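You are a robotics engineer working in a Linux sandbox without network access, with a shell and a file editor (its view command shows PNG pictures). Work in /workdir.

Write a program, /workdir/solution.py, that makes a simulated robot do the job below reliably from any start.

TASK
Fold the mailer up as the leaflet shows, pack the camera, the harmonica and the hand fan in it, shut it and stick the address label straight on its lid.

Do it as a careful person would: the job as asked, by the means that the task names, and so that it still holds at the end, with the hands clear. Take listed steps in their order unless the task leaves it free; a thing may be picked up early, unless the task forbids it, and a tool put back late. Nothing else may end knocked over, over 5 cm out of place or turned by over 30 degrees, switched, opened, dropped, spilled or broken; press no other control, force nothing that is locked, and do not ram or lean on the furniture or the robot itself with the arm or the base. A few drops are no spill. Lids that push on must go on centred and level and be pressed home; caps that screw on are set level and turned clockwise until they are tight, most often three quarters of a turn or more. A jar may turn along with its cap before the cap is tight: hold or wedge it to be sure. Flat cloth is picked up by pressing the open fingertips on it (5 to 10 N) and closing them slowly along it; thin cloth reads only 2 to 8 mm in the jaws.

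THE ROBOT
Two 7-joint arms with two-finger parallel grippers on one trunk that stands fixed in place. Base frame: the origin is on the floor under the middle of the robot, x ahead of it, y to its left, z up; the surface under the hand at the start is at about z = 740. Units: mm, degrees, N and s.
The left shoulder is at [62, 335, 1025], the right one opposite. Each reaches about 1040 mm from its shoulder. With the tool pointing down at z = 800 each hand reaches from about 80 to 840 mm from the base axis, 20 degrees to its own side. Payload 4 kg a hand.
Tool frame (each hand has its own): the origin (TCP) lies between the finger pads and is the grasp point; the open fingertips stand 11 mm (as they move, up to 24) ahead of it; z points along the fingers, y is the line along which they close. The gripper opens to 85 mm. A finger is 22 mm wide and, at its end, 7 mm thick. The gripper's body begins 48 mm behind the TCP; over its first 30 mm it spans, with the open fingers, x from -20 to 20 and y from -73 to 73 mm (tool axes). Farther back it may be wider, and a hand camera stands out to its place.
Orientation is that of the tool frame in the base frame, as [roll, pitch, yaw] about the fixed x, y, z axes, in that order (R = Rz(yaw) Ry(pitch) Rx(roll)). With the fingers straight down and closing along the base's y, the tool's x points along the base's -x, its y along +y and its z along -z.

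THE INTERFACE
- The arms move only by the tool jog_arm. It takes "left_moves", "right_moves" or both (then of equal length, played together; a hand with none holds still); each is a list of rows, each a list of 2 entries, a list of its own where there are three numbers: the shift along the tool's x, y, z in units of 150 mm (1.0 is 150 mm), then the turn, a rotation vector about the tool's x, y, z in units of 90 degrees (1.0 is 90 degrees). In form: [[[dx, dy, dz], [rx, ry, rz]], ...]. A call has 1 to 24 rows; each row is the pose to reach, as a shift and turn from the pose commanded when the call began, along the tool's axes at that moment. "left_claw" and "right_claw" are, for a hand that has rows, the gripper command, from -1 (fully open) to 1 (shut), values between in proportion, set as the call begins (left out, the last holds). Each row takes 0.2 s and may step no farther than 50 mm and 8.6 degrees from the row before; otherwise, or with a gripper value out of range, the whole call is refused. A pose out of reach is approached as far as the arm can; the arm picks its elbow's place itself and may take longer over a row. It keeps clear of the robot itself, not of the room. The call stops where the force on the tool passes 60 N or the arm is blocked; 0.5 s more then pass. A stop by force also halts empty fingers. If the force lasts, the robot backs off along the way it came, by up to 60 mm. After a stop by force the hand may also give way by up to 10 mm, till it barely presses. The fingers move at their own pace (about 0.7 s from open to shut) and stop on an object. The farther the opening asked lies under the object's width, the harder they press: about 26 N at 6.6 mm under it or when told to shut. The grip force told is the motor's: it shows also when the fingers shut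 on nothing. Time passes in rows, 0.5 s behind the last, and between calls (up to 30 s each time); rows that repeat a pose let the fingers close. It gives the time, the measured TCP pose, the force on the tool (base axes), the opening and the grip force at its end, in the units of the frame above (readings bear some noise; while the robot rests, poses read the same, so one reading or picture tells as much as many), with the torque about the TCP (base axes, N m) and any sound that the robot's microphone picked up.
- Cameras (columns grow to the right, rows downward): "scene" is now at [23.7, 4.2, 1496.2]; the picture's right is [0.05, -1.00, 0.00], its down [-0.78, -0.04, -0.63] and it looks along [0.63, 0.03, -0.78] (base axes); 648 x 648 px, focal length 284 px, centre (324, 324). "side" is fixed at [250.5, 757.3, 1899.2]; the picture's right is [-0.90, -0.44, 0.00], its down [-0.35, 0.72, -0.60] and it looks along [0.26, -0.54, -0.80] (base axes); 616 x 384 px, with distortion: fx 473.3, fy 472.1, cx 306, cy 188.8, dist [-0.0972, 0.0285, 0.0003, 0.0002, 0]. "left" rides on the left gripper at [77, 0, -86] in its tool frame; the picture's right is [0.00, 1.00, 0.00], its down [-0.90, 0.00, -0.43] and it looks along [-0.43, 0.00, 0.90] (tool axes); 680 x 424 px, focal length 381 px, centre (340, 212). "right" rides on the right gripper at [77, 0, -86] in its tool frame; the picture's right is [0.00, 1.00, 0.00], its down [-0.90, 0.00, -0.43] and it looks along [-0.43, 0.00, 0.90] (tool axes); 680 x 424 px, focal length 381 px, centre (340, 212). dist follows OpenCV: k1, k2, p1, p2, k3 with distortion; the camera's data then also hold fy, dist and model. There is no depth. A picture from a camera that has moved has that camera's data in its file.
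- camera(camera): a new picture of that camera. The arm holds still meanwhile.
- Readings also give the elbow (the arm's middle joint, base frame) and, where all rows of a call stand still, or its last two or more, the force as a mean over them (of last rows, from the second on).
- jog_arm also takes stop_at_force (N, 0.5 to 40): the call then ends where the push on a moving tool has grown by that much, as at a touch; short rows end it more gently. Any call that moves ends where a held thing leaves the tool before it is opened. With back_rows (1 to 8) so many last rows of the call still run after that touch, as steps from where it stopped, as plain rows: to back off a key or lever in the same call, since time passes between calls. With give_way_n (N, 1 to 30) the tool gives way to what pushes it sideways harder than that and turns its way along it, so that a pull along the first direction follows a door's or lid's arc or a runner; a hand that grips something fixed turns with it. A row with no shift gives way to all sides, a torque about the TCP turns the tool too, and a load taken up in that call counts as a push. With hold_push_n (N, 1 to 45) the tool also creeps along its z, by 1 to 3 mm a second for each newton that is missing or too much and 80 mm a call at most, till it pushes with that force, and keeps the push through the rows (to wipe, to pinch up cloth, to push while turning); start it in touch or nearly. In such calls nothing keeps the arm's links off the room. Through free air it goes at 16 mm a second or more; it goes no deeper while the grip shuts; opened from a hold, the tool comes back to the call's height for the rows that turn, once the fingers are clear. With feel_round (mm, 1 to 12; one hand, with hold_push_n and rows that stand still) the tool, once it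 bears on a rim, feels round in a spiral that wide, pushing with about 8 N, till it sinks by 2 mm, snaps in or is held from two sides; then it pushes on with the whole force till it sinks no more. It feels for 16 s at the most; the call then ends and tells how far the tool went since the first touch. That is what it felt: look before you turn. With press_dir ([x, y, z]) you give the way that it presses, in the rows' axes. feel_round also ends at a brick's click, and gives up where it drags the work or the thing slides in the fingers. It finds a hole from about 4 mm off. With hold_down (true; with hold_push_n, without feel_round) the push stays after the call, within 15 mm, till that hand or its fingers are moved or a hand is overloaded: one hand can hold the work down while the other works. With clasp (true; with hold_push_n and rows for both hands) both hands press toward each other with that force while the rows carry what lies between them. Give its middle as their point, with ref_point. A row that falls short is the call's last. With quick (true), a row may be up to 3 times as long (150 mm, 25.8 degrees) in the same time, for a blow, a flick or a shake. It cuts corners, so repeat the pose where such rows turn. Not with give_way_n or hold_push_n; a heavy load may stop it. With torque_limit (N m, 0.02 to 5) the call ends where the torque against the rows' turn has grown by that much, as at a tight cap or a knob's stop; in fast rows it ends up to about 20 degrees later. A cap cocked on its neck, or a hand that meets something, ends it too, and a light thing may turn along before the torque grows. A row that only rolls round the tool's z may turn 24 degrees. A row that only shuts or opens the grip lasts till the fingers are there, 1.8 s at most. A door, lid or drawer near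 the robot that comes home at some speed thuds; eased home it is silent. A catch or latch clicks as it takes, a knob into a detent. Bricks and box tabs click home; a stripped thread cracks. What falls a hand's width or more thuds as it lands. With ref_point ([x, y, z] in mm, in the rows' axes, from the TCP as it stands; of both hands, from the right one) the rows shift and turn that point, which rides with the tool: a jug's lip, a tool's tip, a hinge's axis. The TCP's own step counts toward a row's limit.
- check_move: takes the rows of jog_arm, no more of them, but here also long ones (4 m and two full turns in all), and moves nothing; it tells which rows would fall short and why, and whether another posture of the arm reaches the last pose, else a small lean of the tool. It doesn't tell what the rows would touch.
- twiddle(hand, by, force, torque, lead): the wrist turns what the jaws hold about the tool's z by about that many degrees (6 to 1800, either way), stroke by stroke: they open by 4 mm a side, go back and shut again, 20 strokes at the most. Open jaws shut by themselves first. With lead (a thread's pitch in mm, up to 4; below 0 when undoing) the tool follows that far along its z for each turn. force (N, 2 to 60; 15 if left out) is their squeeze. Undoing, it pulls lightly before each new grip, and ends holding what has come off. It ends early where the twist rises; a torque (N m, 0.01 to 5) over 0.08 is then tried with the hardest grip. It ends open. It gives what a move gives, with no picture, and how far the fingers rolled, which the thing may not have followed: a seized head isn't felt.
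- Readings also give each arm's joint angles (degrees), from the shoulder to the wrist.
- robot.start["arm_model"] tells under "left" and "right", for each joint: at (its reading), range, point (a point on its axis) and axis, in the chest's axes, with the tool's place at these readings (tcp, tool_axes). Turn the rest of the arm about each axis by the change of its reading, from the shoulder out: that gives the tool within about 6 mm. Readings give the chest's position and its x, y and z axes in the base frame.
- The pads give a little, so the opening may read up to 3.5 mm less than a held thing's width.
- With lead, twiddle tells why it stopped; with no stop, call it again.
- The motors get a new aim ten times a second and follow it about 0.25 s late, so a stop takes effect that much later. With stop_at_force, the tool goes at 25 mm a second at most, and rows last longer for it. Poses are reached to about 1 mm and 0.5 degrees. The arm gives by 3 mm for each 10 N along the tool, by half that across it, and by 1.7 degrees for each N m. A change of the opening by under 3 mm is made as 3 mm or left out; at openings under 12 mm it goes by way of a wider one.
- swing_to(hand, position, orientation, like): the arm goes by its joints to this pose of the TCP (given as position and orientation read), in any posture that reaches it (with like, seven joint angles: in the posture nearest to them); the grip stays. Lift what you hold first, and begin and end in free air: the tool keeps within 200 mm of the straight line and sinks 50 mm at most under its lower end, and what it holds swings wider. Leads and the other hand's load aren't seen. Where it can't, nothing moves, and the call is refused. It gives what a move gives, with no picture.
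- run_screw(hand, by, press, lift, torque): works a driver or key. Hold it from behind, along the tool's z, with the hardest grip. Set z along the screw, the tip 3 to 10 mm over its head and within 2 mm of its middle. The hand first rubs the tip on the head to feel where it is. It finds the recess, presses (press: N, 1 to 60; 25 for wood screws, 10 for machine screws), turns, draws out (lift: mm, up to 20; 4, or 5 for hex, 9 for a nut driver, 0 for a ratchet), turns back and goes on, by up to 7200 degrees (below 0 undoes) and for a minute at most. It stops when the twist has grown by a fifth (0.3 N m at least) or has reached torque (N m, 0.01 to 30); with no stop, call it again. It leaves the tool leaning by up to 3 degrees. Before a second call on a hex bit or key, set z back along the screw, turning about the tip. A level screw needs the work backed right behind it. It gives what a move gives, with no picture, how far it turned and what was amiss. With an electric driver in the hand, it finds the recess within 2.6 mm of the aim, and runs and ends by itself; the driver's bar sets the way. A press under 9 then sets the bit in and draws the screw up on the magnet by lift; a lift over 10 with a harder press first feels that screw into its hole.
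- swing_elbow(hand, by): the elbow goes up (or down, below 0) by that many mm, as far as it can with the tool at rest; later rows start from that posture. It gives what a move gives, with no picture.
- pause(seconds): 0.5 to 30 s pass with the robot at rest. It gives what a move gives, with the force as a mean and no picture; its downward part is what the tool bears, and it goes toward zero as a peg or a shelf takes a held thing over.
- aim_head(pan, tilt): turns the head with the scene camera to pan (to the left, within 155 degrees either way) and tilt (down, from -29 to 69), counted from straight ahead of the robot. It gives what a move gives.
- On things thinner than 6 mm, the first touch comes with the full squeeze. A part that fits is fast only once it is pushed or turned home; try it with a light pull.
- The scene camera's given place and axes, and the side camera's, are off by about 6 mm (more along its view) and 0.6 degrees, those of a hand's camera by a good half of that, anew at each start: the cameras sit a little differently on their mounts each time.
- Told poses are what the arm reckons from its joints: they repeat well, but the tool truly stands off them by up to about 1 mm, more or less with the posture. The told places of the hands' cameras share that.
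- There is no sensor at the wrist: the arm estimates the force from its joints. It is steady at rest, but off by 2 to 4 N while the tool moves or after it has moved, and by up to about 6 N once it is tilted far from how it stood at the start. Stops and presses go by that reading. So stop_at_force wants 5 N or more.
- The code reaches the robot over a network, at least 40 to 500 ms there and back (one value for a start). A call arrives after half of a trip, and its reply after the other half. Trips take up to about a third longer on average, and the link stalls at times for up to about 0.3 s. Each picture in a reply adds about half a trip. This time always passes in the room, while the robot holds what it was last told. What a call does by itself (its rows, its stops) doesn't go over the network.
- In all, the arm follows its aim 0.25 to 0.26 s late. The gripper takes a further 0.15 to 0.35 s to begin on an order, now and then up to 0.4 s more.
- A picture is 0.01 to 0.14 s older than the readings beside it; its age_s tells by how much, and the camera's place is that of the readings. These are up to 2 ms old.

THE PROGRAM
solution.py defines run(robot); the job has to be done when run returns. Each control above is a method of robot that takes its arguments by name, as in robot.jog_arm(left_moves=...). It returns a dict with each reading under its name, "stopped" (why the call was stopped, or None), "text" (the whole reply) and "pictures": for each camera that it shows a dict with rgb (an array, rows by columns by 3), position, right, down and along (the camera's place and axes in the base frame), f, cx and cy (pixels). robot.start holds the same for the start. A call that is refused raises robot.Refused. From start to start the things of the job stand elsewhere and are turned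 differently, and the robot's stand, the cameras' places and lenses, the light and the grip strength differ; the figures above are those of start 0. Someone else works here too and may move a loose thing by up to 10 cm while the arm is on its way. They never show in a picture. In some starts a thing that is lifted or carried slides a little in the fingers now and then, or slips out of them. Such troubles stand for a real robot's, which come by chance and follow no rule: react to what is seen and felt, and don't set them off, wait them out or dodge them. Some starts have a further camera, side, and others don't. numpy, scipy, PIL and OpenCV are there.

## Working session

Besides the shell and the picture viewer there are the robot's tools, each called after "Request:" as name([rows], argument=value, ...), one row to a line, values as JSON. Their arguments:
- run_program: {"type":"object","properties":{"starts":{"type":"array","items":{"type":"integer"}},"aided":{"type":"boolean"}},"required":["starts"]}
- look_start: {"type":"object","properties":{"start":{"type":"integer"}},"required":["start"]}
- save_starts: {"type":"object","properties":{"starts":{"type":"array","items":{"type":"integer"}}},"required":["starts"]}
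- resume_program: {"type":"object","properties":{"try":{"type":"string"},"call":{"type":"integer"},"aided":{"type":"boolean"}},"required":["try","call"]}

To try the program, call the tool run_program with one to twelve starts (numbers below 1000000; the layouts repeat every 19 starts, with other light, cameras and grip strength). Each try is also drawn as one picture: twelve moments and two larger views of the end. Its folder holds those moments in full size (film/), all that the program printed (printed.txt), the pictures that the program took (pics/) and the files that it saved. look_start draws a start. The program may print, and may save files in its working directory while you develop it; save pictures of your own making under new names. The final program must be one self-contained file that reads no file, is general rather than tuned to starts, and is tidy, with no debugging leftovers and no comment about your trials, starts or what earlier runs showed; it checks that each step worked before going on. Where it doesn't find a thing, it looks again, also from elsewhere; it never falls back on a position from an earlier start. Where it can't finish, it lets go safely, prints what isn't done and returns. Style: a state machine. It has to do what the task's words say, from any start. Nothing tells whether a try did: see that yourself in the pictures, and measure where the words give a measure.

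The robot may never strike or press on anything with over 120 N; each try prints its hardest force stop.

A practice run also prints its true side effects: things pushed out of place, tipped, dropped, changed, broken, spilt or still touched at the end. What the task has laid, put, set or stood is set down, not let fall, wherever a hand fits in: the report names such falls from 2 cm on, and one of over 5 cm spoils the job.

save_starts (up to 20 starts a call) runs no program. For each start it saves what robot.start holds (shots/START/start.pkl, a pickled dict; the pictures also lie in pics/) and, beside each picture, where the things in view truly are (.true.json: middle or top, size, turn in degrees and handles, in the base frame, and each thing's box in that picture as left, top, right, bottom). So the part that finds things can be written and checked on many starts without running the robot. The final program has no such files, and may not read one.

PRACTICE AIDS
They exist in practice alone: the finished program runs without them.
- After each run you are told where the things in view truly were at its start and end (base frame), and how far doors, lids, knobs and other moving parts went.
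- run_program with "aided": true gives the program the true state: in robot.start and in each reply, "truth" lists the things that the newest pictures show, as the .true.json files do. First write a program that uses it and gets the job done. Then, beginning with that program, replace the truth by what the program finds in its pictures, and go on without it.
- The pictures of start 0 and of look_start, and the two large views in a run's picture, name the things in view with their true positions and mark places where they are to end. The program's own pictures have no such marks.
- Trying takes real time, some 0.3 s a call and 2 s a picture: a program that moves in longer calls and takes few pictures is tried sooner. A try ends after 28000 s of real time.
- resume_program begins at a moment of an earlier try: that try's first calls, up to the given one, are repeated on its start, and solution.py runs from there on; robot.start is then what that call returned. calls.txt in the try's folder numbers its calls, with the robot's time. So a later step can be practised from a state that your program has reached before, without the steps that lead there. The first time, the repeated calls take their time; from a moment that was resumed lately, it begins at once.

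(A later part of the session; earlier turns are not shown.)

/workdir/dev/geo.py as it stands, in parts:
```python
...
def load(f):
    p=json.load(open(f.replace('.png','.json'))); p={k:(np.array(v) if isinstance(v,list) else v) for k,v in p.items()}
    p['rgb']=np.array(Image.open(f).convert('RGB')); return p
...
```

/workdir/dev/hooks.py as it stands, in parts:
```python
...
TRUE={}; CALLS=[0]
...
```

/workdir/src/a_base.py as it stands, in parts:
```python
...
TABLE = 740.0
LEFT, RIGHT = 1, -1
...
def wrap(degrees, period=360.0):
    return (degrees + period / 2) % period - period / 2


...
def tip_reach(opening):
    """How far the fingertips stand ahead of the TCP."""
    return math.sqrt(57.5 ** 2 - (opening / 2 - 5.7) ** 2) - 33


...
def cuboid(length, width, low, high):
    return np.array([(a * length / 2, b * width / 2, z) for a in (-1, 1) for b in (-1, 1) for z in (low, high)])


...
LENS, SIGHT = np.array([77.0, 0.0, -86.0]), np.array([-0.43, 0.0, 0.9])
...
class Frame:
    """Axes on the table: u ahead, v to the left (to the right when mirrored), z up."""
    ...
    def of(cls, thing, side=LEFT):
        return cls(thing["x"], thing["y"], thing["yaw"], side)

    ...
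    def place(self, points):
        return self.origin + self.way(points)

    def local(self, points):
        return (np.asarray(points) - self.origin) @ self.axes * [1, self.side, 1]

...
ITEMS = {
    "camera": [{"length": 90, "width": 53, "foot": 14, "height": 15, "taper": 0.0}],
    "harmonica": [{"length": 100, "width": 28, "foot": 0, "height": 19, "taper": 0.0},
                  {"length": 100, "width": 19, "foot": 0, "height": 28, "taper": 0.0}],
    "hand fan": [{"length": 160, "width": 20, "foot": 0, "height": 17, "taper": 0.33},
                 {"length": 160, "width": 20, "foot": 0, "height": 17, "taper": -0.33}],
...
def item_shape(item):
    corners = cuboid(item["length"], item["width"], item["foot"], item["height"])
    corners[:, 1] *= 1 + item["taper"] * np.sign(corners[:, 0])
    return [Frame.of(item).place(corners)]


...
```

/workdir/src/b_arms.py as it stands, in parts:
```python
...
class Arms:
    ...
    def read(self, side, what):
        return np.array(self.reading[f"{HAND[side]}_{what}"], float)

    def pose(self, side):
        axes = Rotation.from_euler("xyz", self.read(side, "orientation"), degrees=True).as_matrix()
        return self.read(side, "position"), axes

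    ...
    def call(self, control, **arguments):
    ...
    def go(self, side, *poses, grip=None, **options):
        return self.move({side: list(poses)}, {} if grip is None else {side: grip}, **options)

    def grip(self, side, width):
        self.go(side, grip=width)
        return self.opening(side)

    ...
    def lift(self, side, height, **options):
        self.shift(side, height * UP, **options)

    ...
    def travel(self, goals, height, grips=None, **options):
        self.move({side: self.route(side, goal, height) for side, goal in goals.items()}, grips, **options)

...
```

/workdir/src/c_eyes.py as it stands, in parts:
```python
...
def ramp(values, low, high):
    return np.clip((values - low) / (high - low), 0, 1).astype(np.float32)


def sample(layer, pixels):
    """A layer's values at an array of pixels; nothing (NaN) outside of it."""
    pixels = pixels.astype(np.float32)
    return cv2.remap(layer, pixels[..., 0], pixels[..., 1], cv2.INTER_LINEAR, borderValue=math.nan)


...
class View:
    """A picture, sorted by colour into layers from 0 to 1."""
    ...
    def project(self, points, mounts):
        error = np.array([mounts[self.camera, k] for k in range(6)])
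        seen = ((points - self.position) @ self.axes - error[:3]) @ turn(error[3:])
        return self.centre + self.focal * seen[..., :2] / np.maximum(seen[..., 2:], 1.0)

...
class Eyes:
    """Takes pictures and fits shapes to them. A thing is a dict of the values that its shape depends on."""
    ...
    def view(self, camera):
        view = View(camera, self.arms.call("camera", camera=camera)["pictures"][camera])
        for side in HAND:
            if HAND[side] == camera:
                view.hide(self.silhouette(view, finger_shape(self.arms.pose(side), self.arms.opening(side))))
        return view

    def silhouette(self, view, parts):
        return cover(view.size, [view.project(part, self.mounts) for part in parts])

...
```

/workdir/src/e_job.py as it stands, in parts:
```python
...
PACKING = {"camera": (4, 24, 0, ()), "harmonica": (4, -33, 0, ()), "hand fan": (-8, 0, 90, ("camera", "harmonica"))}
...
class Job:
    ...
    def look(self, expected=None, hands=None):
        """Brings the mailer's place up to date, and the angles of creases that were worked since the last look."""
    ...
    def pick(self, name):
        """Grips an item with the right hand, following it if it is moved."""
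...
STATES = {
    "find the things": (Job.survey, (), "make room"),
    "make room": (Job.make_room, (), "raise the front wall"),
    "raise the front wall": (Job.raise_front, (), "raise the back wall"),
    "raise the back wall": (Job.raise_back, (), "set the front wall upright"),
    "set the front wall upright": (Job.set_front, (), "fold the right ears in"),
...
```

```bash
cd /workdir; cat > dev/x.py <<'E'
import random
def _drop(self,name):
    random.seed(int(self.arms.reading['t']*10))
    self.pick(name)
    arms, box, reach = self.arms, self.box(RIGHT), tip_reach(self.items[name]["width"])
    (position, axes), (u, v, yaw, below) = self.grasp, PACKING[name]
    lean, clearance = math.degrees(math.atan2(axes[2, 0], -axes[2, 2])), position[2] + reach * axes[2, 2] - TABLE
    def at(u, v, z): return box.pose((u, -v, z + clearance), yaw, lean, yaw, (0, 0, reach))
    gate = at(u - 45, -250, 105)
    arms.lift(RIGHT, 50, carrying=True); arms.travel({RIGHT: gate}, 80, carrying=True)
    dv=random.choice([0,0,15,30]) if name!='hand fan' else random.choice([0,0,8,30])
    arms.go(RIGHT, at(u-20,v-dv,105), at(u-dv*.5,v-dv,90), carrying=True)
    arms.grip(RIGHT, 85); self.holding.pop(RIGHT,None)
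    arms.travel({RIGHT: box.pose((-10,10,0),90,25,90,LENS+280*SIGHT)},140)
    r=arms.call('camera',camera='right'); t=TRUE.get(name)
    pickle.dump(dict(pic=r['pictures']['right'],truth=dict(TRUE),mailer=self.mailer,mounts=self.eyes.mounts,pose=arms.pose(RIGHT),name=name,items=self.items),open('drop_%s.pkl'%name.split()[-1],'wb'))
    print(name,dv,t and (self.box().local(t['centre']).round(),round(t['yaw']),t['tilt']))
    arms.go(RIGHT,gate); self.look()
for _n in PACKING: STATES['pack the '+_n]=(_drop,(_n,),STATES['pack the '+_n][2])
E
python3 dev/b.py 100_start47,100_start49,100_start53,100_start55 "pack the camera" x=x stop="fold the right wing"
```

```text
resume 100_start47 call 248 pack the camera
resume 100_start49 call 244 pack the camera
resume 100_start53 call 247 pack the camera
resume 100_start55 call 247 pack the camera
```

Request:
resume_program(try="100_start47", call=248, aided=true)

```text
start 47: the program ran to its end; ended at 664 s after 51 calls; force stops 0; side effects: left camera was dropped, not set down; left harmonica was dropped, not set down; left fan was dropped, not set down; camera was let fall 9 cm into its place; harmonica was let fall 8 cm into its place; hand fan was let fall 7 cm into its place; picture: runs/101_start47/film.png
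truly, at the start (base frame, mm): mailer middle [411.0, 51.0, 741.0], turned -120.0 degrees; camera middle [404.0, -245.0, 750.0], turned 15.0 degrees; mailer inside top [415.0, 49.0, 743.0], turned -120.0 degrees; harmonica middle [358.0, -389.0, 749.0], turned -28.0 degrees; hand fan middle [677.0, -355.0, 748.0], turned 20.0 degrees; address label middle [401.0, 359.0, 815.0], turned -80.0 degrees; mailer right lid wing middle [522.0, -149.0, 741.0], turned to 0.0 degrees (shut 90.0, open 0.0); mailer back wall middle [497.0, 2.0, 741.0], turned to -0.0 degrees (shut 90.0, open 0.0); mailer left outer wall middle [480.0, 171.0, 741.0], turned to 0.0 degrees (shut 90.0, open 0.0); mailer left back ear middle [560.0, 114.0, 741.0], turned to 0.0 degrees (shut 90.0, open 0.0); mailer right back ear middle [431.0, -109.0, 741.0], turned to 0.0 degrees (shut 90.0, open 0.0); mailer front wall middle [326.0, 100.0, 741.0], turned to 0.0 degrees (shut 90.0, open 0.0); mailer left wall top middle [499.0, 204.0, 741.0], turned to 0.0 degrees (shut 90.0, open 0.0); mailer left front ear middle [391.0, 211.0, 741.0], turned to -0.0 degrees (shut 90.0, open 0.0); mailer lid middle [580.0, -47.0, 741.0], turned to -0.0 degrees (shut 90.0, open 0.0); mailer left inner wall middle [518.0, 236.0, 741.0], turned to 0.0 degrees (shut 90.0, open 0.0)
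truly, at the end (base frame, mm): mailer middle [458.0, -1.0, 741.0], turned -92.0 degrees; camera middle [447.0, -6.0, 753.0], turned 179.0 degrees; mailer inside top [462.0, -1.0, 743.0], turned -92.0 degrees; harmonica middle [465.0, -79.0, 752.0], turned -3.0 degrees; hand fan middle [433.0, 14.0, 772.0], turned 86.0 degrees; address label middle [401.0, 359.0, 815.0], turned -80.0 degrees; mailer right lid wing middle [530.0, -121.0, 873.0], turned to 5.6 degrees (shut 90.0, open 0.0); mailer left lid wing middle [540.0, 115.0, 872.0], turned to 0.8 degrees (shut 90.0, open 0.0); mailer tuck flap middle [555.0, -4.0, 963.0], turned to -0.9 degrees (shut 90.0, open 0.0); mailer right wall top middle [455.0, -101.0, 811.0], turned to 90.2 degrees (shut 90.0, open 0.0); mailer left wall top middle [462.0, 100.0, 810.0], turned to 92.9 degrees (shut 90.0, open 0.0); mailer right outer wall middle [455.0, -104.0, 776.0], turned to 89.6 degrees (shut 90.0, open 0.0); label feeder middle [438.0, 366.0, 777.0], turned -80.0 degrees; mailer left outer wall middle [462.0, 103.0, 776.0], turned to 89.6 degrees (shut 90.0, open 0.0); mailer lid middle [536.0, -3.0, 872.0], turned to -11.0 degrees (shut 90.0, open 0.0); mailer right front ear middle [419.0, -99.0, 775.0], turned to 89.6 degrees (shut 90.0, open 0.0)
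truly, parts that move: mailer right lid wing turns from 90 (shut) to 0 (open) degrees: 0 at the start, 0 to 20.2 on the way, 5.6 at the end; mailer back wall turns from 90 (shut) to 0 (open) degrees: -0 at the start, -0 to 89.5 on the way, 89.2 at the end; mailer left outer wall turns from 90 (shut) to 0 (open) degrees: 0 at the start, 0 to 90.4 on the way, 89.6 at the end; mailer left back ear turns from 90 (shut) to 0 (open) degrees: 0 at the start, -3.6 to 90 on the way, 89.6 at the end; mailer right back ear turns from 90 (shut) to 0 (open) degrees: 0 at the start, -3.6 to 90 on the way, 89.6 at the end; mailer front wall turns from 90 (shut) to 0 (open) degrees: 0 at the start, 0 to 161.5 on the way, 89.3 at the end; mailer left wall top turns from 90 (shut) to 0 (open) degrees: 0 at the start, -1.3 to 99 on the way, 92.9 at the end; mailer left front ear turns from 90 (shut) to 0 (open) degrees: -0 at the start, -78.9 to 166.3 on the way, 89.6 at the end
  #299 [459 -1 -1.7] err 1 0 0 lid=-10 Rwing=7
fold the right wing #299 t662
FAILS []
```

Request:
resume_program(try="100_start49", call=244, aided=true)

```text
start 49: the program ran to its end; ended at 575 s after 76 calls; force stops 0; side effects: left camera was dropped, not set down; left harmonica was dropped, not set down; left fan was dropped, not set down; camera was let fall 7 cm into its place; harmonica was let fall 7 cm into its place; hand fan was let fall 6 cm into its place; picture: runs/102_start49/film.png
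truly, at the start (base frame, mm): mailer middle [554.0, 13.0, 741.0], turned -41.0 degrees; camera middle [572.0, -248.0, 750.0], turned -179.0 degrees; mailer inside top [557.0, 16.0, 743.0], turned -41.0 degrees; harmonica middle [621.0, -343.0, 749.0], turned 55.0 degrees; hand fan middle [741.0, -315.0, 748.0], turned 103.0 degrees; address label middle [663.0, 395.0, 815.0], turned -109.0 degrees; mailer left back ear middle [521.0, 171.0, 741.0], turned to 0.0 degrees (shut 90.0, open 0.0); mailer left outer wall middle [450.0, 103.0, 741.0], turned to 0.0 degrees (shut 90.0, open 0.0); mailer left lid wing middle [594.0, 238.0, 741.0], turned to 0.0 degrees (shut 90.0, open 0.0); mailer left wall top middle [421.0, 128.0, 741.0], turned to 0.0 degrees (shut 90.0, open 0.0); mailer left inner wall middle [393.0, 153.0, 741.0], turned to 0.0 degrees (shut 90.0, open 0.0); mailer back wall middle [619.0, 87.0, 741.0], turned to -0.0 degrees (shut 90.0, open 0.0); mailer lid middle [682.0, 160.0, 741.0], turned to -0.0 degrees (shut 90.0, open 0.0); mailer left front ear middle [393.0, 24.0, 741.0], turned to -0.0 degrees (shut 90.0, open 0.0); mailer tuck flap middle [744.0, 231.0, 741.0], turned to -0.0 degrees (shut 90.0, open 0.0); mailer front wall middle [490.0, -61.0, 741.0], turned to 0.0 degrees (shut 90.0, open 0.0)
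truly, at the end (base frame, mm): mailer middle [462.0, 5.0, 741.0], turned -90.0 degrees; camera middle [459.0, 16.0, 753.0], turned 180.0 degrees; mailer inside top [466.0, 5.0, 743.0], turned -90.0 degrees; harmonica middle [453.0, -57.0, 752.0], turned 176.0 degrees; hand fan middle [450.0, 13.0, 771.0], turned 105.0 degrees; address label middle [663.0, 395.0, 815.0], turned -109.0 degrees; mailer right lid wing middle [539.0, -113.0, 873.0], turned to 5.0 degrees (shut 90.0, open 0.0); mailer left lid wing middle [541.0, 123.0, 872.0], turned to 0.8 degrees (shut 90.0, open 0.0); mailer tuck flap middle [563.0, 5.0, 962.0], turned to -0.6 degrees (shut 90.0, open 0.0); mailer right wall top middle [462.0, -95.0, 811.0], turned to 88.7 degrees (shut 90.0, open 0.0); mailer left wall top middle [462.0, 105.0, 811.0], turned to 88.4 degrees (shut 90.0, open 0.0); mailer right outer wall middle [462.0, -99.0, 776.0], turned to 89.6 degrees (shut 90.0, open 0.0); mailer right front ear middle [427.0, -95.0, 775.0], turned to 89.6 degrees (shut 90.0, open 0.0); mailer left outer wall middle [462.0, 108.0, 776.0], turned to 89.6 degrees (shut 90.0, open 0.0); mailer right inner wall middle [462.0, -91.0, 777.0], turned to 90.7 degrees (shut 90.0, open 0.0); mailer lid middle [541.0, 5.0, 871.0], turned to -12.5 degrees (shut 90.0, open 0.0)
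truly, parts that move: mailer left back ear turns from 90 (shut) to 0 (open) degrees: 0 at the start, -2.9 to 90 on the way, 89.6 at the end; mailer left outer wall turns from 90 (shut) to 0 (open) degrees: 0 at the start, 0 to 90.4 on the way, 89.6 at the end; mailer left lid wing turns from 90 (shut) to 0 (open) degrees: 0 at the start, 0 to 1.1 on the way, 0.8 at the end; mailer left wall top turns from 90 (shut) to 0 (open) degrees: 0 at the start, -1.1 to 98.6 on the way, 88.4 at the end; mailer left inner wall turns from 90 (shut) to 0 (open) degrees: 0 at the start, 0 to 109.1 on the way, 91 at the end; mailer back wall turns from 90 (shut) to 0 (open) degrees: -0 at the start, -0 to 89.3 on the way, 89.3 at the end; mailer lid turns from 90 (shut) to 0 (open) degrees: -0 at the start, -15.9 to 4.7 on the way, -12.5 at the end; mailer left front ear turns from 90 (shut) to 0 (open) degrees: -0 at the start, -78 to 168.4 on the way, 89.6 at the end
  #323 [460 8 0.5] err -2 3 1 lid=-13 Rwing=5
fold the right wing #323 t574
FAILS []
```

Request:
resume_program(try="100_start53", call=247, aided=true)

```text
start 53: the program ran to its end; ended at 584 s after 51 calls; force stops 0; side effects: left camera was dropped, not set down; left harmonica was dropped, not set down; left fan was dropped, not set down; camera was let fall 9 cm into its place; harmonica was let fall 9 cm into its place; hand fan was let fall 7 cm into its place; picture: runs/103_start53/film.png
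truly, at the start (base frame, mm): mailer middle [511.0, -111.0, 741.0], turned -75.0 degrees; camera middle [534.0, -526.0, 750.0], turned 28.0 degrees; mailer inside top [515.0, -110.0, 743.0], turned -75.0 degrees; harmonica middle [771.0, -255.0, 749.0], turned -160.0 degrees; hand fan middle [818.0, -376.0, 748.0], turned -127.0 degrees; address label middle [555.0, 316.0, 815.0], turned -71.0 degrees; mailer left front ear middle [384.0, -11.0, 741.0], turned to -0.0 degrees (shut 90.0, open 0.0); mailer left wall top middle [466.0, 60.0, 741.0], turned to 0.0 degrees (shut 90.0, open 0.0); mailer left inner wall middle [457.0, 96.0, 741.0], turned to 0.0 degrees (shut 90.0, open 0.0); mailer left outer wall middle [476.0, 23.0, 741.0], turned to 0.0 degrees (shut 90.0, open 0.0); mailer right inner wall middle [565.0, -317.0, 741.0], turned to 0.0 degrees (shut 90.0, open 0.0); mailer right front ear middle [449.0, -260.0, 741.0], turned to -0.0 degrees (shut 90.0, open 0.0); mailer right wall top middle [555.0, -281.0, 741.0], turned to 0.0 degrees (shut 90.0, open 0.0); mailer right outer wall middle [546.0, -244.0, 741.0], turned to 0.0 degrees (shut 90.0, open 0.0); mailer front wall middle [416.0, -135.0, 741.0], turned to 0.0 degrees (shut 90.0, open 0.0); mailer left back ear middle [572.0, 39.0, 741.0], turned to 0.0 degrees (shut 90.0, open 0.0)
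truly, at the end (base frame, mm): mailer middle [461.0, 9.0, 741.0], turned -90.0 degrees; camera middle [465.0, 34.0, 753.0], turned 177.0 degrees; mailer inside top [465.0, 9.0, 743.0], turned -90.0 degrees; harmonica middle [460.0, -38.0, 752.0], turned 0.0 degrees; hand fan middle [455.0, 4.0, 771.0], turned -85.0 degrees; address label middle [555.0, 316.0, 815.0], turned -71.0 degrees; mailer right lid wing middle [538.0, -109.0, 873.0], turned to 5.0 degrees (shut 90.0, open 0.0); mailer left lid wing middle [541.0, 127.0, 872.0], turned to 0.8 degrees (shut 90.0, open 0.0); mailer tuck flap middle [562.0, 9.0, 962.0], turned to -0.2 degrees (shut 90.0, open 0.0); mailer right wall top middle [460.0, -91.0, 810.0], turned to 90.5 degrees (shut 90.0, open 0.0); mailer left wall top middle [461.0, 109.0, 811.0], turned to 89.8 degrees (shut 90.0, open 0.0); mailer right outer wall middle [460.0, -94.0, 776.0], turned to 89.6 degrees (shut 90.0, open 0.0); mailer left outer wall middle [461.0, 113.0, 776.0], turned to 89.6 degrees (shut 90.0, open 0.0); mailer right front ear middle [425.0, -91.0, 775.0], turned to 89.6 degrees (shut 90.0, open 0.0); mailer right inner wall middle [460.0, -87.0, 776.0], turned to 88.9 degrees (shut 90.0, open 0.0); mailer left front ear middle [426.0, 109.0, 775.0], turned to 89.6 degrees (shut 90.0, open 0.0)
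truly, parts that move: mailer left front ear turns from 90 (shut) to 0 (open) degrees: -0 at the start, -77.6 to 168.5 on the way, 89.6 at the end; mailer left wall top turns from 90 (shut) to 0 (open) degrees: 0 at the start, -1.1 to 98.6 on the way, 89.8 at the end; mailer left inner wall turns from 90 (shut) to 0 (open) degrees: 0 at the start, 0 to 107.4 on the way, 89.6 at the end; mailer left outer wall turns from 90 (shut) to 0 (open) degrees: 0 at the start, 0 to 90.4 on the way, 89.6 at the end; mailer right inner wall turns from 90 (shut) to 0 (open) degrees: 0 at the start, -0.2 to 107.2 on the way, 88.9 at the end; mailer right front ear turns from 90 (shut) to 0 (open) degrees: -0 at the start, -77.6 to 170.1 on the way, 89.6 at the end; mailer right wall top turns from 90 (shut) to 0 (open) degrees: 0 at the start, -0.2 to 99 on the way, 90.5 at the end; mailer right outer wall turns from 90 (shut) to 0 (open) degrees: 0 at the start, 0 to 90.4 on the way, 89.6 at the end
  #298 [461 9 -0.2] err -0 0 -0 lid=-14 Rwing=4
fold the right wing #298 t583
FAILS []
```

Request:
resume_program(try="100_start55", call=247, aided=true)

```text
start 55: the program ran to its end; ended at 675 s after 75 calls; force stops 0; side effects: left camera was dropped, not set down; left harmonica was dropped, not set down; left fan was dropped, not set down; camera was let fall 9 cm into its place; harmonica was let fall 9 cm into its place; hand fan was let fall 7 cm into its place; picture: runs/104_start55/film.png
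truly, at the start (base frame, mm): mailer middle [553.0, 98.0, 741.0], turned -121.0 degrees; camera middle [383.0, -189.0, 750.0], turned 70.0 degrees; mailer inside top [557.0, 96.0, 743.0], turned -121.0 degrees; harmonica middle [440.0, -339.0, 749.0], turned 68.0 degrees; hand fan middle [601.0, -383.0, 748.0], turned -161.0 degrees; address label middle [618.0, 420.0, 815.0], turned -71.0 degrees; mailer left front ear middle [536.0, 258.0, 741.0], turned to -0.0 degrees (shut 90.0, open 0.0); mailer front wall middle [469.0, 148.0, 741.0], turned to 0.0 degrees (shut 90.0, open 0.0); mailer right inner wall middle [444.0, -85.0, 741.0], turned to 0.0 degrees (shut 90.0, open 0.0); mailer left outer wall middle [624.0, 216.0, 741.0], turned to 0.0 degrees (shut 90.0, open 0.0); mailer right back ear middle [571.0, -62.0, 741.0], turned to 0.0 degrees (shut 90.0, open 0.0); mailer right wall top middle [463.0, -53.0, 741.0], turned to 0.0 degrees (shut 90.0, open 0.0); mailer left wall top middle [643.0, 249.0, 741.0], turned to 0.0 degrees (shut 90.0, open 0.0); mailer right outer wall middle [483.0, -21.0, 741.0], turned to 0.0 degrees (shut 90.0, open 0.0); mailer right lid wing middle [661.0, -104.0, 741.0], turned to 0.0 degrees (shut 90.0, open 0.0); mailer left inner wall middle [663.0, 281.0, 741.0], turned to 0.0 degrees (shut 90.0, open 0.0)
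truly, at the end (base frame, mm): mailer middle [461.0, 7.0, 741.0], turned -91.0 degrees; camera middle [464.0, 32.0, 753.0], turned -176.0 degrees; mailer inside top [465.0, 7.0, 743.0], turned -91.0 degrees; harmonica middle [451.0, -57.0, 752.0], turned -179.0 degrees; hand fan middle [459.0, -2.0, 771.0], turned -90.0 degrees; address label middle [618.0, 420.0, 815.0], turned -71.0 degrees; mailer right lid wing middle [537.0, -112.0, 873.0], turned to 5.2 degrees (shut 90.0, open 0.0); mailer left lid wing middle [542.0, 124.0, 872.0], turned to 0.8 degrees (shut 90.0, open 0.0); mailer tuck flap middle [563.0, 6.0, 962.0], turned to -0.3 degrees (shut 90.0, open 0.0); mailer left wall top middle [462.0, 107.0, 811.0], turned to 89.3 degrees (shut 90.0, open 0.0); mailer right wall top middle [460.0, -93.0, 811.0], turned to 90.0 degrees (shut 90.0, open 0.0); mailer left outer wall middle [462.0, 110.0, 776.0], turned to 89.6 degrees (shut 90.0, open 0.0); mailer right outer wall middle [460.0, -97.0, 776.0], turned to 89.6 degrees (shut 90.0, open 0.0); mailer left front ear middle [427.0, 107.0, 775.0], turned to 89.7 degrees (shut 90.0, open 0.0); mailer lid middle [540.0, 6.0, 871.0], turned to -12.9 degrees (shut 90.0, open 0.0); mailer left inner wall middle [462.0, 103.0, 777.0], turned to 90.1 degrees (shut 90.0, open 0.0)
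truly, parts that move: mailer left front ear turns from 90 (shut) to 0 (open) degrees: -0 at the start, -77.4 to 168.6 on the way, 89.7 at the end; mailer front wall turns from 90 (shut) to 0 (open) degrees: 0 at the start, 0 to 161 on the way, 90.1 at the end; mailer right inner wall turns from 90 (shut) to 0 (open) degrees: 0 at the start, -0.2 to 107.4 on the way, 89.4 at the end; mailer left outer wall turns from 90 (shut) to 0 (open) degrees: 0 at the start, 0 to 90.4 on the way, 89.6 at the end; mailer right back ear turns from 90 (shut) to 0 (open) degrees: 0 at the start, -2.2 to 90 on the way, 89.6 at the end; mailer right wall top turns from 90 (shut) to 0 (open) degrees: 0 at the start, -0.2 to 99.4 on the way, 90 at the end; mailer left wall top turns from 90 (shut) to 0 (open) degrees: 0 at the start, -1.2 to 98.7 on the way, 89.3 at the end; mailer right outer wall turns from 90 (shut) to 0 (open) degrees: 0 at the start, 0 to 90.4 on the way, 89.6 at the end
  #322 [467 7 -0.9] err 6 -0 0 lid=-12 flap=4(-0) Rwing=5
fold the right wing #322 t674
FAILS []
```

```bash
cd /workdir; cat runs/10[1-4]_*/out.txt | grep -v '^  #'; python3 - <<'E'
import pickle,glob,cv2,numpy as np
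rows=[]
for d in sorted(glob.glob('runs/10[1-4]_*')):
    rows.append(np.hstack([pickle.load(open(f'{d}/drop_{n}.pkl','rb'))['pic']['rgb'][:,120:560] for n in ('camera','harmonica','fan')]))
cv2.imwrite('v/a.png',cv2.resize(np.vstack(rows),None,fx=.85,fy=.85,interpolation=cv2.INTER_AREA)[...,::-1])
E
```

```text
pack the camera #248 t556
camera 30 (array([-12.,  -7.,  13.]), 179, 0)
pack the harmonica #265 t593
harmonica 0 (array([  8., -82.,  12.]), -3, 180)
pack the hand fan #282 t626
hand fan 30 (array([-26.,  14.,  32.]), 86, 15)
fold the right wing #299 t662
pack the camera #247 t456
camera 15 (array([-2.,  8., 13.]), 180, 0)
pack the harmonica #271 t492
harmonica 30 (array([ -8., -64.,  12.]), 176, 0)
pack the hand fan #298 t533
hand fan 0 (array([-10.,   6.,  31.]), 105, 0)
fold the right wing #323 t574
pack the camera #247 t492
camera 0 (array([ 4., 25., 13.]), 177, 0)
pack the harmonica #264 t523
harmonica 15 (array([ -1., -48.,  12.]), 0, 0)
pack the hand fan #281 t555
hand fan 0 (array([-6., -6., 31.]), -85, 1)
fold the right wing #298 t583
pack the camera #247 t528
camera 0 (array([ 3., 23., 13.]), -176, 0)
pack the harmonica #268 t572
harmonica 30 (array([-15., -64.,  12.]), -179, 0)
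pack the hand fan #298 t627
hand fan 0 (array([-8., -9., 31.]), -90, 1)
fold the right wing #322 t674
```

View /workdir/v/a.png

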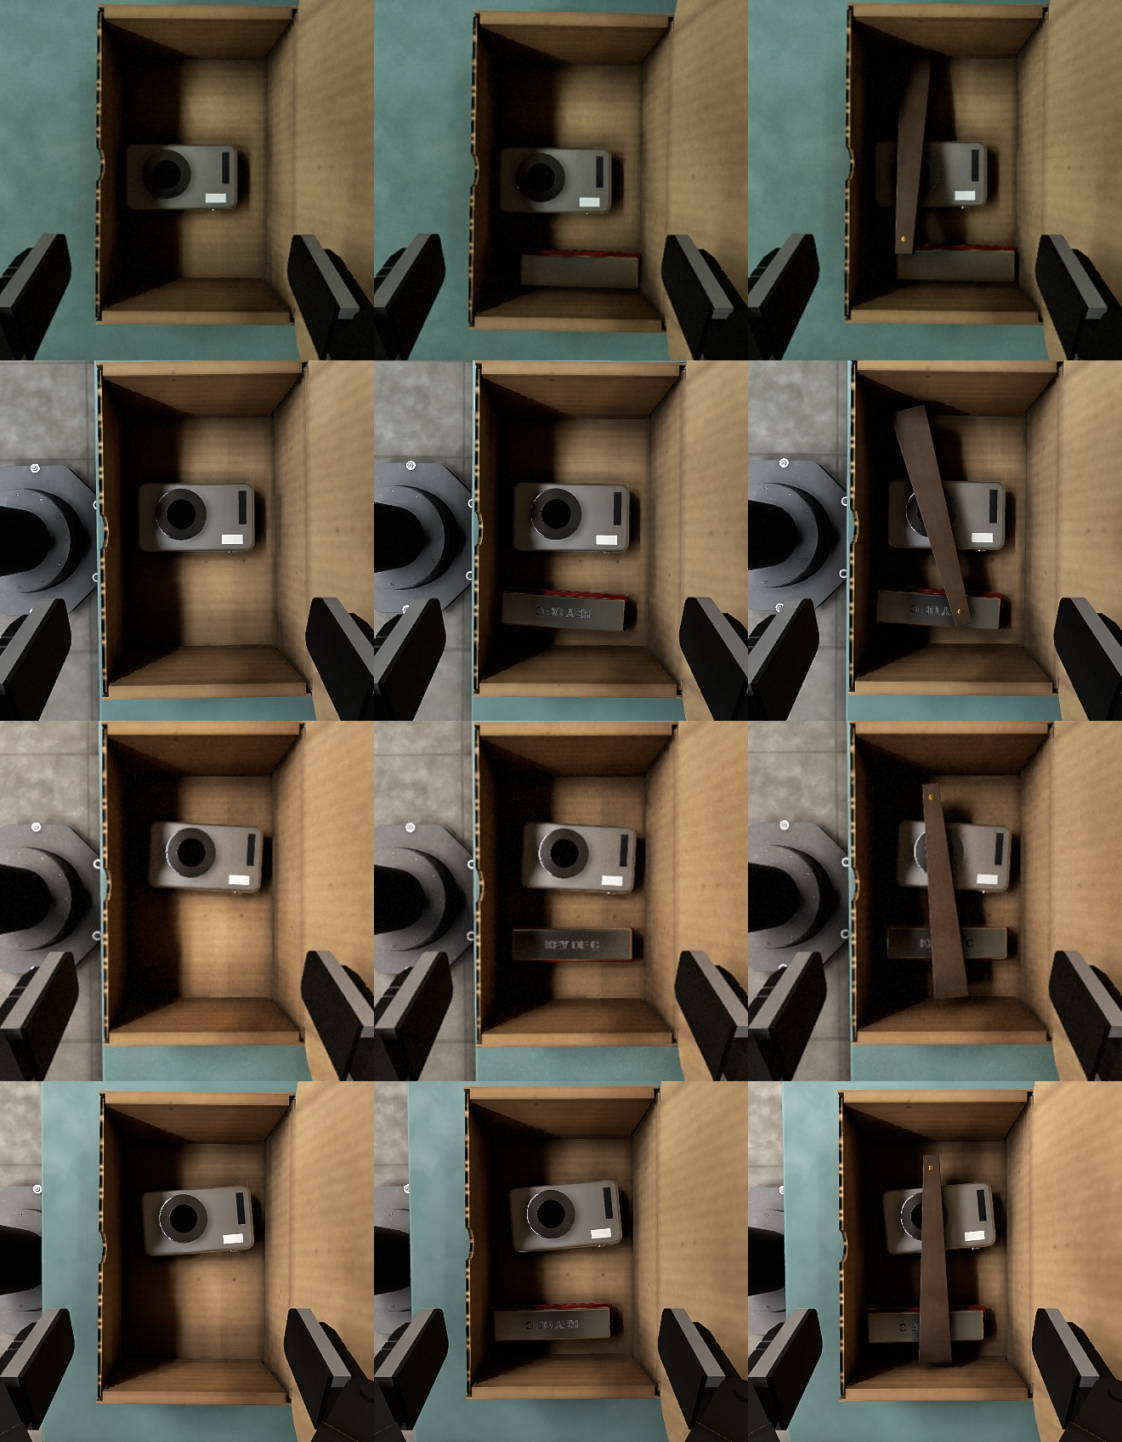

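```bash
cd /workdir; cat > dev/t_fall.py <<'E'
import pickle,glob,time,sys
for f in ('a_base','b_arms','c_eyes'): exec(open(f'/workdir/src/{f}.py').read())
PACK={"camera": (), "harmonica": (), "hand fan": ("camera", "harmonica")}
def outline(self, view, name, around, floor, LUM=0.35, SAT=0.05):
    rows, columns = np.indices((260, 420))
    results=[]
    for size in ITEMS[name]:
        top=floor+(20 if name=='camera' else size['height'])
        points=np.dstack([around[0]-130+rows,around[1]-210+columns,np.full(rows.shape,TABLE+top)])
        flat=sample(view.logs,view.project(points,self.mounts))
        flat=np.dstack([flat[...,0]-flat[...,1],flat[...,2]-flat[...,1],LUM*flat[...,1]])
        gx,gy=(np.nan_to_num(g) for g in np.gradient(flat,axis=(0,1)))
        for yaw in range(-90,90,3):
            c=item_shape({**size,'x':0,'y':0,'yaw':yaw})[0][[0,2,6,4],:2]
            sc=[]
            for a,b in zip(c,np.roll(c,-1,0)):
                d=(b-a)/np.linalg.norm(b-a)
                across=np.linalg.norm(gx*np.float32(d[1])-gy*np.float32(d[0]),axis=2); along=np.linalg.norm(gx*np.float32(d[0])+gy*np.float32(d[1]),axis=2)
                e=cv2.dilate(ramp(across-along,0,SAT),np.ones((3,3)))
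                k=np.zeros((181,181),np.float32); cv2.line(k,tuple(np.rint(a[::-1]+90).astype(int)),tuple(np.rint(b[::-1]+90).astype(int)),1)
                sc.append(np.maximum(cv2.filter2D(e,-1,k/k.sum(),borderType=cv2.BORDER_CONSTANT),0))
            s=(sc[0]*sc[2])**.2*(sc[1]*sc[3])**.3
            results.append((s,size,yaw,points))
    return results
tiles=[]
for f in sorted(glob.glob('/workdir/runs/*/drop_*.pkl')):
    D=pickle.load(open(f,'rb')); e=Eyes(None); e.mounts=D['mounts']; v=View('right',D['pic'])
    v.logs=np.log(cv2.GaussianBlur(np.asarray(D['pic']['rgb'],np.float32),(0,0),1.0)+6)
    name=D['name']; t=D['truth'][name]; t0=time.time()
    R=outline(e,v,name,(D['mailer']['x'],D['mailer']['y']),3+(19 if PACK[name] else 0),*map(float,sys.argv[1:3]))
    good=bad=(0,)
    for s,size,yaw,P in R:
        off=Frame(t['centre'][0],t['centre'][1],t['yaw']).local(P)
        near=(abs(off[...,0])<12)&(abs(off[...,1])<6)&(abs(wrap(yaw-t['yaw'],180))<9)
        for m,which in ((near,0),(~near,1)):
            i=np.unravel_index((s*m).argmax(),s.shape); r=(round(float((s*m)[i]),2),off[i][:2].round().tolist(),wrap(yaw-t['yaw'],180),size['width'])
            if which: bad=max(bad,r)
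            else: good=max(good,r)
    print(f.split('/')[-2][:3],name,good,'|',bad,'%.1fs'%(time.time()-t0))
E
python3 dev/t_fall.py
```

```text
101 camera (0.98, [2.0, -0.0], 1.0, 53) | (0.85, [-0.0, 2.0], 10.0, 53) 2.5s
101 hand fan (0.94, [0.0, -1.0], -2.0, 20) | (0.94, [-27.0, 22.0], 4.0, 20) 4.8s
101 harmonica (0.99, [2.0, 2.0], 0.0, 28) | (0.92, [-0.0, 6.0], 0.0, 28) 4.7s
102 camera (0.99, [-2.0, -0.0], 0.0, 53) | (0.89, [-14.0, -0.0], 0.0, 53) 2.4s
102 hand fan (0.88, [4.0, -2.0], 0.0, 20) | (0.89, [-144.0, 20.0], 75.0, 20) 4.8s
102 harmonica (1.0, [-2.0, 2.0], 1.0, 28) | (0.86, [42.0, -96.0], -89.0, 28) 4.7s
103 camera (0.98, [3.0, 1.0], 0.0, 53) | (0.92, [47.0, 75.0], -81.0, 53) 2.3s
103 hand fan (0.99, [-3.0, -2.0], 1.0, 20) | (0.94, [-34.0, -40.0], 1.0, 20) 4.7s
103 harmonica (0.99, [-6.0, 5.0], 0.0, 19) | (0.96, [-47.0, 85.0], -90.0, 19) 4.6s
104 camera (0.9, [8.0, 1.0], -1.0, 53) | (0.87, [13.0, 1.0], -4.0, 53) 2.3s
104 hand fan (0.96, [-4.0, -5.0], 0.0, 20) | (0.95, [-6.0, -6.0], 0.0, 20) 4.7s
104 harmonica (0.97, [0.0, -5.0], -1.0, 19) | (0.95, [6.0, -6.0], -1.0, 28) 4.7s
```

```bash
cd /workdir; python3 - <<'E'
import pickle,glob,cv2,numpy as np
for f in ('a_base','b_arms','c_eyes'): exec(open(f'/workdir/src/{f}.py').read())
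rows=[]
for d in sorted(glob.glob('runs/10[1-4]_*')):
    r=[]
    for n in ('harmonica','fan'):
        rgb=pickle.load(open(f'{d}/drop_{n}.pkl','rb'))['pic']['rgb'][:,200:500]
        x=cv2.GaussianBlur(rgb.astype(np.float32),(0,0),1.2)+1
        g,b=np.log(x[...,1]/x[...,0]),np.log(x[...,2]/x[...,1])
        r+= [np.dstack([np.uint8(255*ramp(b,-.8,.1))]*3), np.dstack([np.uint8(255*ramp(b-g,-.5,.4))]*3)]
    rows.append(np.hstack(r))
cv2.imwrite('v/a.png',cv2.resize(np.vstack(rows),None,fx=.8,fy=.8,interpolation=cv2.INTER_AREA)[...,::-1])
E
```

```text
(no output)
```

View /workdir/v/a.png

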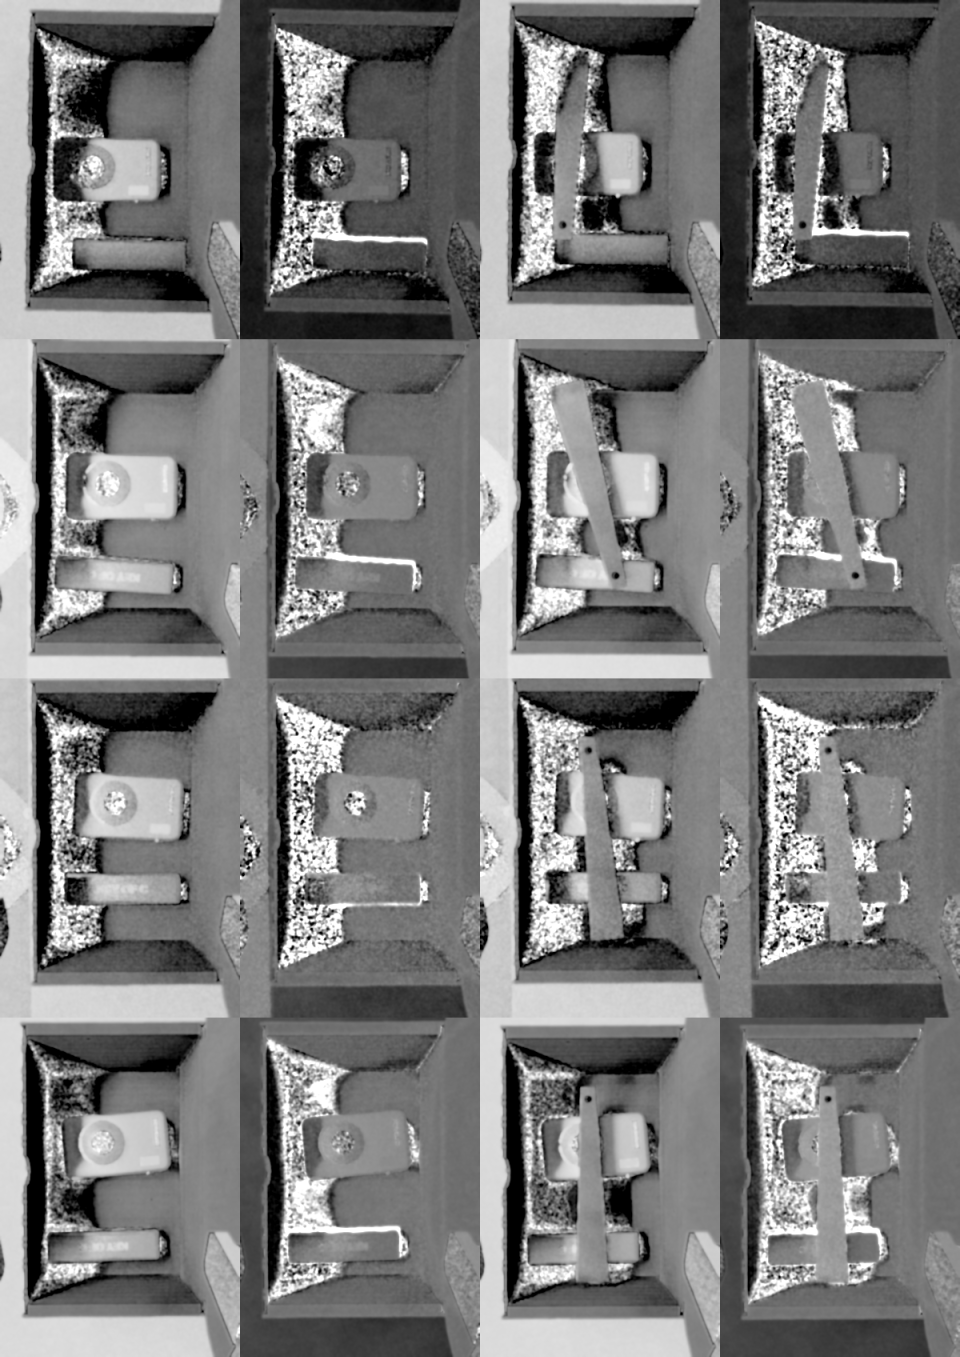

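```bash
cd /workdir; cat > dev/t_fall.py <<'E'
import pickle,glob,time,sys
for f in ('a_base','b_arms','c_eyes'): exec(open(f'/workdir/src/{f}.py').read())
PACK={"camera": (), "harmonica": (), "hand fan": ("camera", "harmonica")}
def outline(self, view, name, around, floor, LUM, SAT, FLOOR):
    rows, columns = np.indices((200, 330))
    results=[]
    for size in ITEMS[name]:
        top=floor+(20 if name=='camera' else size['height'])
        points=np.dstack([around[0]-100+rows,around[1]-210+columns,np.full(rows.shape,TABLE+top)])
        flat=sample(view.logs,view.project(points,self.mounts))
        flat=np.dstack([flat[...,0]-flat[...,1],flat[...,2]-flat[...,1],LUM*flat[...,1]])
        gx,gy=(np.nan_to_num(g) for g in np.gradient(flat,axis=(0,1)))
        for yaw in range(-90,90,3):
            c=item_shape({**size,'x':0,'y':0,'yaw':yaw})[0][[0,2,6,4],:2]
            sc=[]
            for a,b in zip(c,np.roll(c,-1,0)):
                d=(b-a)/np.linalg.norm(b-a)
                across=np.linalg.norm(gx*np.float32(d[1])-gy*np.float32(d[0]),axis=2); along=np.linalg.norm(gx*np.float32(d[0])+gy*np.float32(d[1]),axis=2)
                e=ramp(across-2*along,FLOOR,SAT)
                k=np.zeros((181,181),np.float32); cv2.line(k,tuple(np.rint(a[::-1]+90).astype(int)),tuple(np.rint(b[::-1]+90).astype(int)),1)
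                sc.append(cv2.dilate(np.maximum(cv2.filter2D(e,-1,k/k.sum(),borderType=cv2.BORDER_CONSTANT),0),np.ones((3,3))))
            s=(sc[0]*sc[2])**.35*(sc[1]*sc[3])**.15
            results.append((s,size,yaw,points))
    return results
def one(f,OFF,LUM,SAT,FLOOR):
    D=pickle.load(open(f,'rb')); e=Eyes(None); e.mounts=D['mounts']; v=View('right',D['pic'])
    v.logs=np.log(cv2.GaussianBlur(np.asarray(D['pic']['rgb'],np.float32),(0,0),1.0)+OFF)
    name=D['name']; t=D['truth'][name]; t0=time.time()
    R=outline(e,v,name,(D['mailer']['x'],D['mailer']['y']),3+(19 if PACK[name] else 0),LUM,SAT,FLOOR)
    good=bad=(0,)
    for s,size,yaw,P in R:
        off=Frame(t['centre'][0],t['centre'][1],t['yaw']).local(P)
        near=(abs(off[...,0])<16)&(abs(off[...,1])<8)&(abs(wrap(yaw-t['yaw'],180))<12)
        for m,which in ((near,0),(~near,1)):
            i=np.unravel_index((s*m).argmax(),s.shape); r=(round(float((s*m)[i]),2),off[i][:2].round().tolist(),wrap(yaw-t['yaw'],180),size['width'])
            if which: bad=max(bad,r)
            else: good=max(good,r)
    return name,good,bad
if __name__=='__main__':
    from multiprocessing import Pool
    F=sorted(glob.glob('/workdir/runs/*/drop_*.pkl'))
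    for par in eval(sys.argv[1]):
        R=Pool(2).starmap(one,[(f,*par) for f in F]); print(par,'worst margin %.2f mean %.2f'%(min(g[0]-b[0] for n,g,b in R),np.mean([g[0]-b[0] for n,g,b in R])))
        if len(sys.argv)>2:
            for r in R: print('  ',*r)
E
python3 dev/t_fall.py "[(20,.5,.08,.01),(20,1,.12,.02),(20,.25,.05,.01),(10,.5,.12,.03),(40,.5,.05,.008),(20,.5,.15,.02),(20,0,.04,.005)]"
```

```text
(20, 0.5, 0.08, 0.01) worst margin -0.27 mean 0.06
(20, 1, 0.12, 0.02) worst margin -0.26 mean 0.06
(20, 0.25, 0.05, 0.01) worst margin -0.29 mean 0.06
(10, 0.5, 0.12, 0.03) worst margin -0.31 mean 0.06
(40, 0.5, 0.05, 0.008) worst margin -0.31 mean 0.06
(20, 0.5, 0.15, 0.02) worst margin -0.36 mean 0.03
(20, 0, 0.04, 0.005) worst margin -0.33 mean 0.08
```

```bash
cd /workdir; python3 dev/t_fall.py "[(20,.5,.08,.01),(20,0,.04,.005)]" v
```

```text
(20, 0.5, 0.08, 0.01) worst margin -0.27 mean 0.06
   camera (0.81, [-0.0, -1.0], 1.0, 53) (0.64, [26.0, 70.0], -89.0, 53)
   hand fan (0.49, [1.0, 2.0], -2.0, 20) (0.76, [-86.0, -17.0], -86.0, 20)
   harmonica (0.81, [2.0, 4.0], 0.0, 28) (0.56, [76.0, -14.0], -84.0, 19)
   camera (0.84, [-2.0, -0.0], 0.0, 53) (0.46, [-16.0, -0.0], 0.0, 53)
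   hand fan (0.46, [4.0, -2.0], 0.0, 20) (0.73, [-72.0, 2.0], 72.0, 20)
   harmonica (0.83, [-3.0, 3.0], 1.0, 28) (0.6, [-8.0, -57.0], 7.0, 19)
   camera (0.79, [1.0, 1.0], 0.0, 53) (0.65, [-4.0, -19.0], -87.0, 53)
   hand fan (0.7, [-2.0, -2.0], 1.0, 20) (0.62, [33.0, 24.0], -5.0, 20)
   harmonica (0.82, [3.0, 5.0], 0.0, 19) (0.71, [32.0, -24.0], 0.0, 28)
   camera (0.64, [1.0, 1.0], 2.0, 53) (0.63, [21.0, 1.0], -1.0, 53)
   hand fan (0.54, [-6.0, -2.0], 0.0, 20) (0.78, [27.0, 16.0], 0.0, 20)
   harmonica (0.85, [-1.0, -5.0], -1.0, 19) (0.67, [7.0, -8.0], -4.0, 28)
(20, 0, 0.04, 0.005) worst margin -0.33 mean 0.08
   camera (0.78, [1.0, -1.0], 1.0, 53) (0.61, [29.0, 70.0], 88.0, 53)
   hand fan (0.3, [-16.0, 0.0], 1.0, 20) (0.42, [-86.0, -16.0], -86.0, 20)
   harmonica (0.73, [1.0, 1.0], 0.0, 28) (0.59, [-60.0, -1.0], 87.0, 28)
   camera (0.84, [-1.0, -1.0], 0.0, 53) (0.37, [-16.0, -1.0], -3.0, 53)
   hand fan (0.44, [4.0, -3.0], 0.0, 20) (0.69, [-74.0, 4.0], 69.0, 20)
   harmonica (0.79, [-2.0, 2.0], 4.0, 19) (0.5, [3.0, -57.0], 7.0, 19)
   camera (0.77, [2.0, -0.0], 0.0, 53) (0.41, [21.0, -18.0], -90.0, 53)
   hand fan (0.37, [-2.0, -1.0], 1.0, 20) (0.58, [33.0, 33.0], -8.0, 20)
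   harmonica (0.86, [-7.0, 6.0], 0.0, 19) (0.56, [-7.0, 55.0], 0.0, 19)
   camera (0.55, [5.0, 1.0], -1.0, 53) (0.45, [16.0, 1.0], -1.0, 53)
   hand fan (0.43, [-5.0, 3.0], -6.0, 20) (0.76, [-43.0, -49.0], 3.0, 20)
   harmonica (0.77, [8.0, -4.0], 2.0, 28) (0.71, [7.0, -8.0], -4.0, 28)
```

```bash
cd /workdir; python3 - <<'E'
import pickle,glob,cv2,numpy as np
for f in ('a_base','b_arms','c_eyes'): exec(open(f'/workdir/src/{f}.py').read())
for d in sorted(glob.glob('runs/10[1-4]_*')):
  for n in ('camera','harmonica','fan'):
    D=pickle.load(open(f'{d}/drop_{n}.pkl','rb')); e=Eyes(None); e.mounts=D['mounts']; v=View('right',D['pic'])
    rgb = cv2.GaussianBlur(np.asarray(D['pic']["rgb"], np.float32), (0, 0), 0.7) + 4
    green, blue = np.log(rgb[..., 1] / rgb[..., 0]), np.log(rgb[..., 2] / rgb[..., 1])
    teal = (green > 0.14) & (np.abs(blue) < 0.22)
    tint = (np.median(green[teal]), np.median(blue[teal])) if teal.mean() > 0.02 else (0.27, -0.06)
    green, blue = green - tint[0], blue - tint[1]
    t=D['truth'][D['name']]; L,W,H=t['size']
    m=e.silhouette(v,[Frame(t['centre'][0],t['centre'][1],t['yaw']).place(cuboid(L-10,min(W,20 if n=='fan' else 99)-8,*[t['foot_top_z'][1]-740]*2))])>0
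    def q(m): return 'g%s b%s r%s'%tuple(np.percentile(x[m],[10,50,90]).round(2 if i<2 else 0).tolist() for i,x in enumerate((green,blue,rgb[...,0])))
    print(d[5:8],n,t['size'],q(m))
    if n=='camera':
        fl=(e.silhouette(v,[Frame.of(D['mailer']).place(cuboid(130,200,0,72))])>0)&~(cv2.dilate(np.uint8(m),np.ones((25,25)))>0)
        print('    card lit',q(fl&(rgb[...,0]>40)),'dim',q(fl&(rgb[...,0]<40)&(rgb[...,0]>20)),'all card',np.median(blue[v.card>.9]).round(2),np.round(tint,2))
E
```

```text
101 camera [92.0, 54.0, 20.0] g[-0.49, -0.3, -0.26] b[-0.5, -0.05, 0.01] r[8.0, 35.0, 108.0]
    card lit g[-0.65, -0.51, -0.46] b[-0.59, -0.35, -0.29] r[52.0, 89.0, 132.0] dim g[-1.03, -0.85, -0.62] b[-0.94, -0.69, -0.44] r[22.0, 31.0, 38.0] all card -0.31 [ 0.3  -0.07]
101 harmonica [102.0, 28.0, 19.0] g[-0.51, -0.41, -0.32] b[-0.39, -0.25, -0.16] r[42.0, 51.0, 59.0]
101 fan [160.0, 26.0, 17.0] g[-0.64, -0.51, -0.46] b[-0.41, -0.2, -0.13] r[10.0, 64.0, 74.0]
102 camera [92.0, 54.0, 20.0] g[-0.47, -0.3, -0.27] b[-0.41, -0.03, 0.01] r[8.0, 49.0, 130.0]
    card lit g[-0.68, -0.51, -0.47] b[-0.57, -0.34, -0.29] r[53.0, 93.0, 149.0] dim g[-1.03, -0.91, -0.66] b[-0.85, -0.64, -0.44] r[21.0, 28.0, 38.0] all card -0.31 [ 0.27 -0.01]
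102 harmonica [102.0, 28.0, 19.0] g[-0.54, -0.32, -0.28] b[-0.34, -0.12, -0.03] r[36.0, 53.0, 76.0]
102 fan [160.0, 26.0, 17.0] g[-0.57, -0.52, -0.48] b[-0.26, -0.21, -0.17] r[73.0, 80.0, 86.0]
103 camera [92.0, 54.0, 20.0] g[-0.42, -0.32, -0.28] b[-0.16, -0.04, 0.03] r[31.0, 126.0, 162.0]
    card lit g[-0.74, -0.52, -0.45] b[-0.65, -0.32, -0.27] r[58.0, 125.0, 193.0] dim g[-1.15, -1.0, -0.79] b[-0.81, -0.55, -0.26] r[22.0, 29.0, 37.0] all card -0.3 [ 0.22 -0.05]
103 harmonica [102.0, 28.0, 19.0] g[-0.71, -0.36, -0.29] b[-0.45, -0.15, -0.01] r[28.0, 60.0, 88.0]
103 fan [160.0, 26.0, 17.0] g[-0.59, -0.56, -0.53] b[-0.28, -0.24, -0.2] r[73.0, 87.0, 93.0]
104 camera [92.0, 54.0, 20.0] g[-0.45, -0.31, -0.27] b[-0.29, -0.06, -0.0] r[10.0, 101.0, 137.0]
    card lit g[-0.66, -0.49, -0.42] b[-0.58, -0.33, -0.27] r[59.0, 119.0, 190.0] dim g[-1.03, -0.93, -0.38] b[-0.79, -0.56, -0.13] r[22.0, 27.0, 36.0] all card -0.31 [ 0.21 -0.03]
104 harmonica [102.0, 28.0, 19.0] g[-0.57, -0.35, -0.29] b[-0.39, -0.16, -0.05] r[38.0, 55.0, 79.0]
104 fan [160.0, 26.0, 17.0] g[-0.59, -0.54, -0.49] b[-0.37, -0.26, -0.23] r[35.0, 79.0, 88.0]
```

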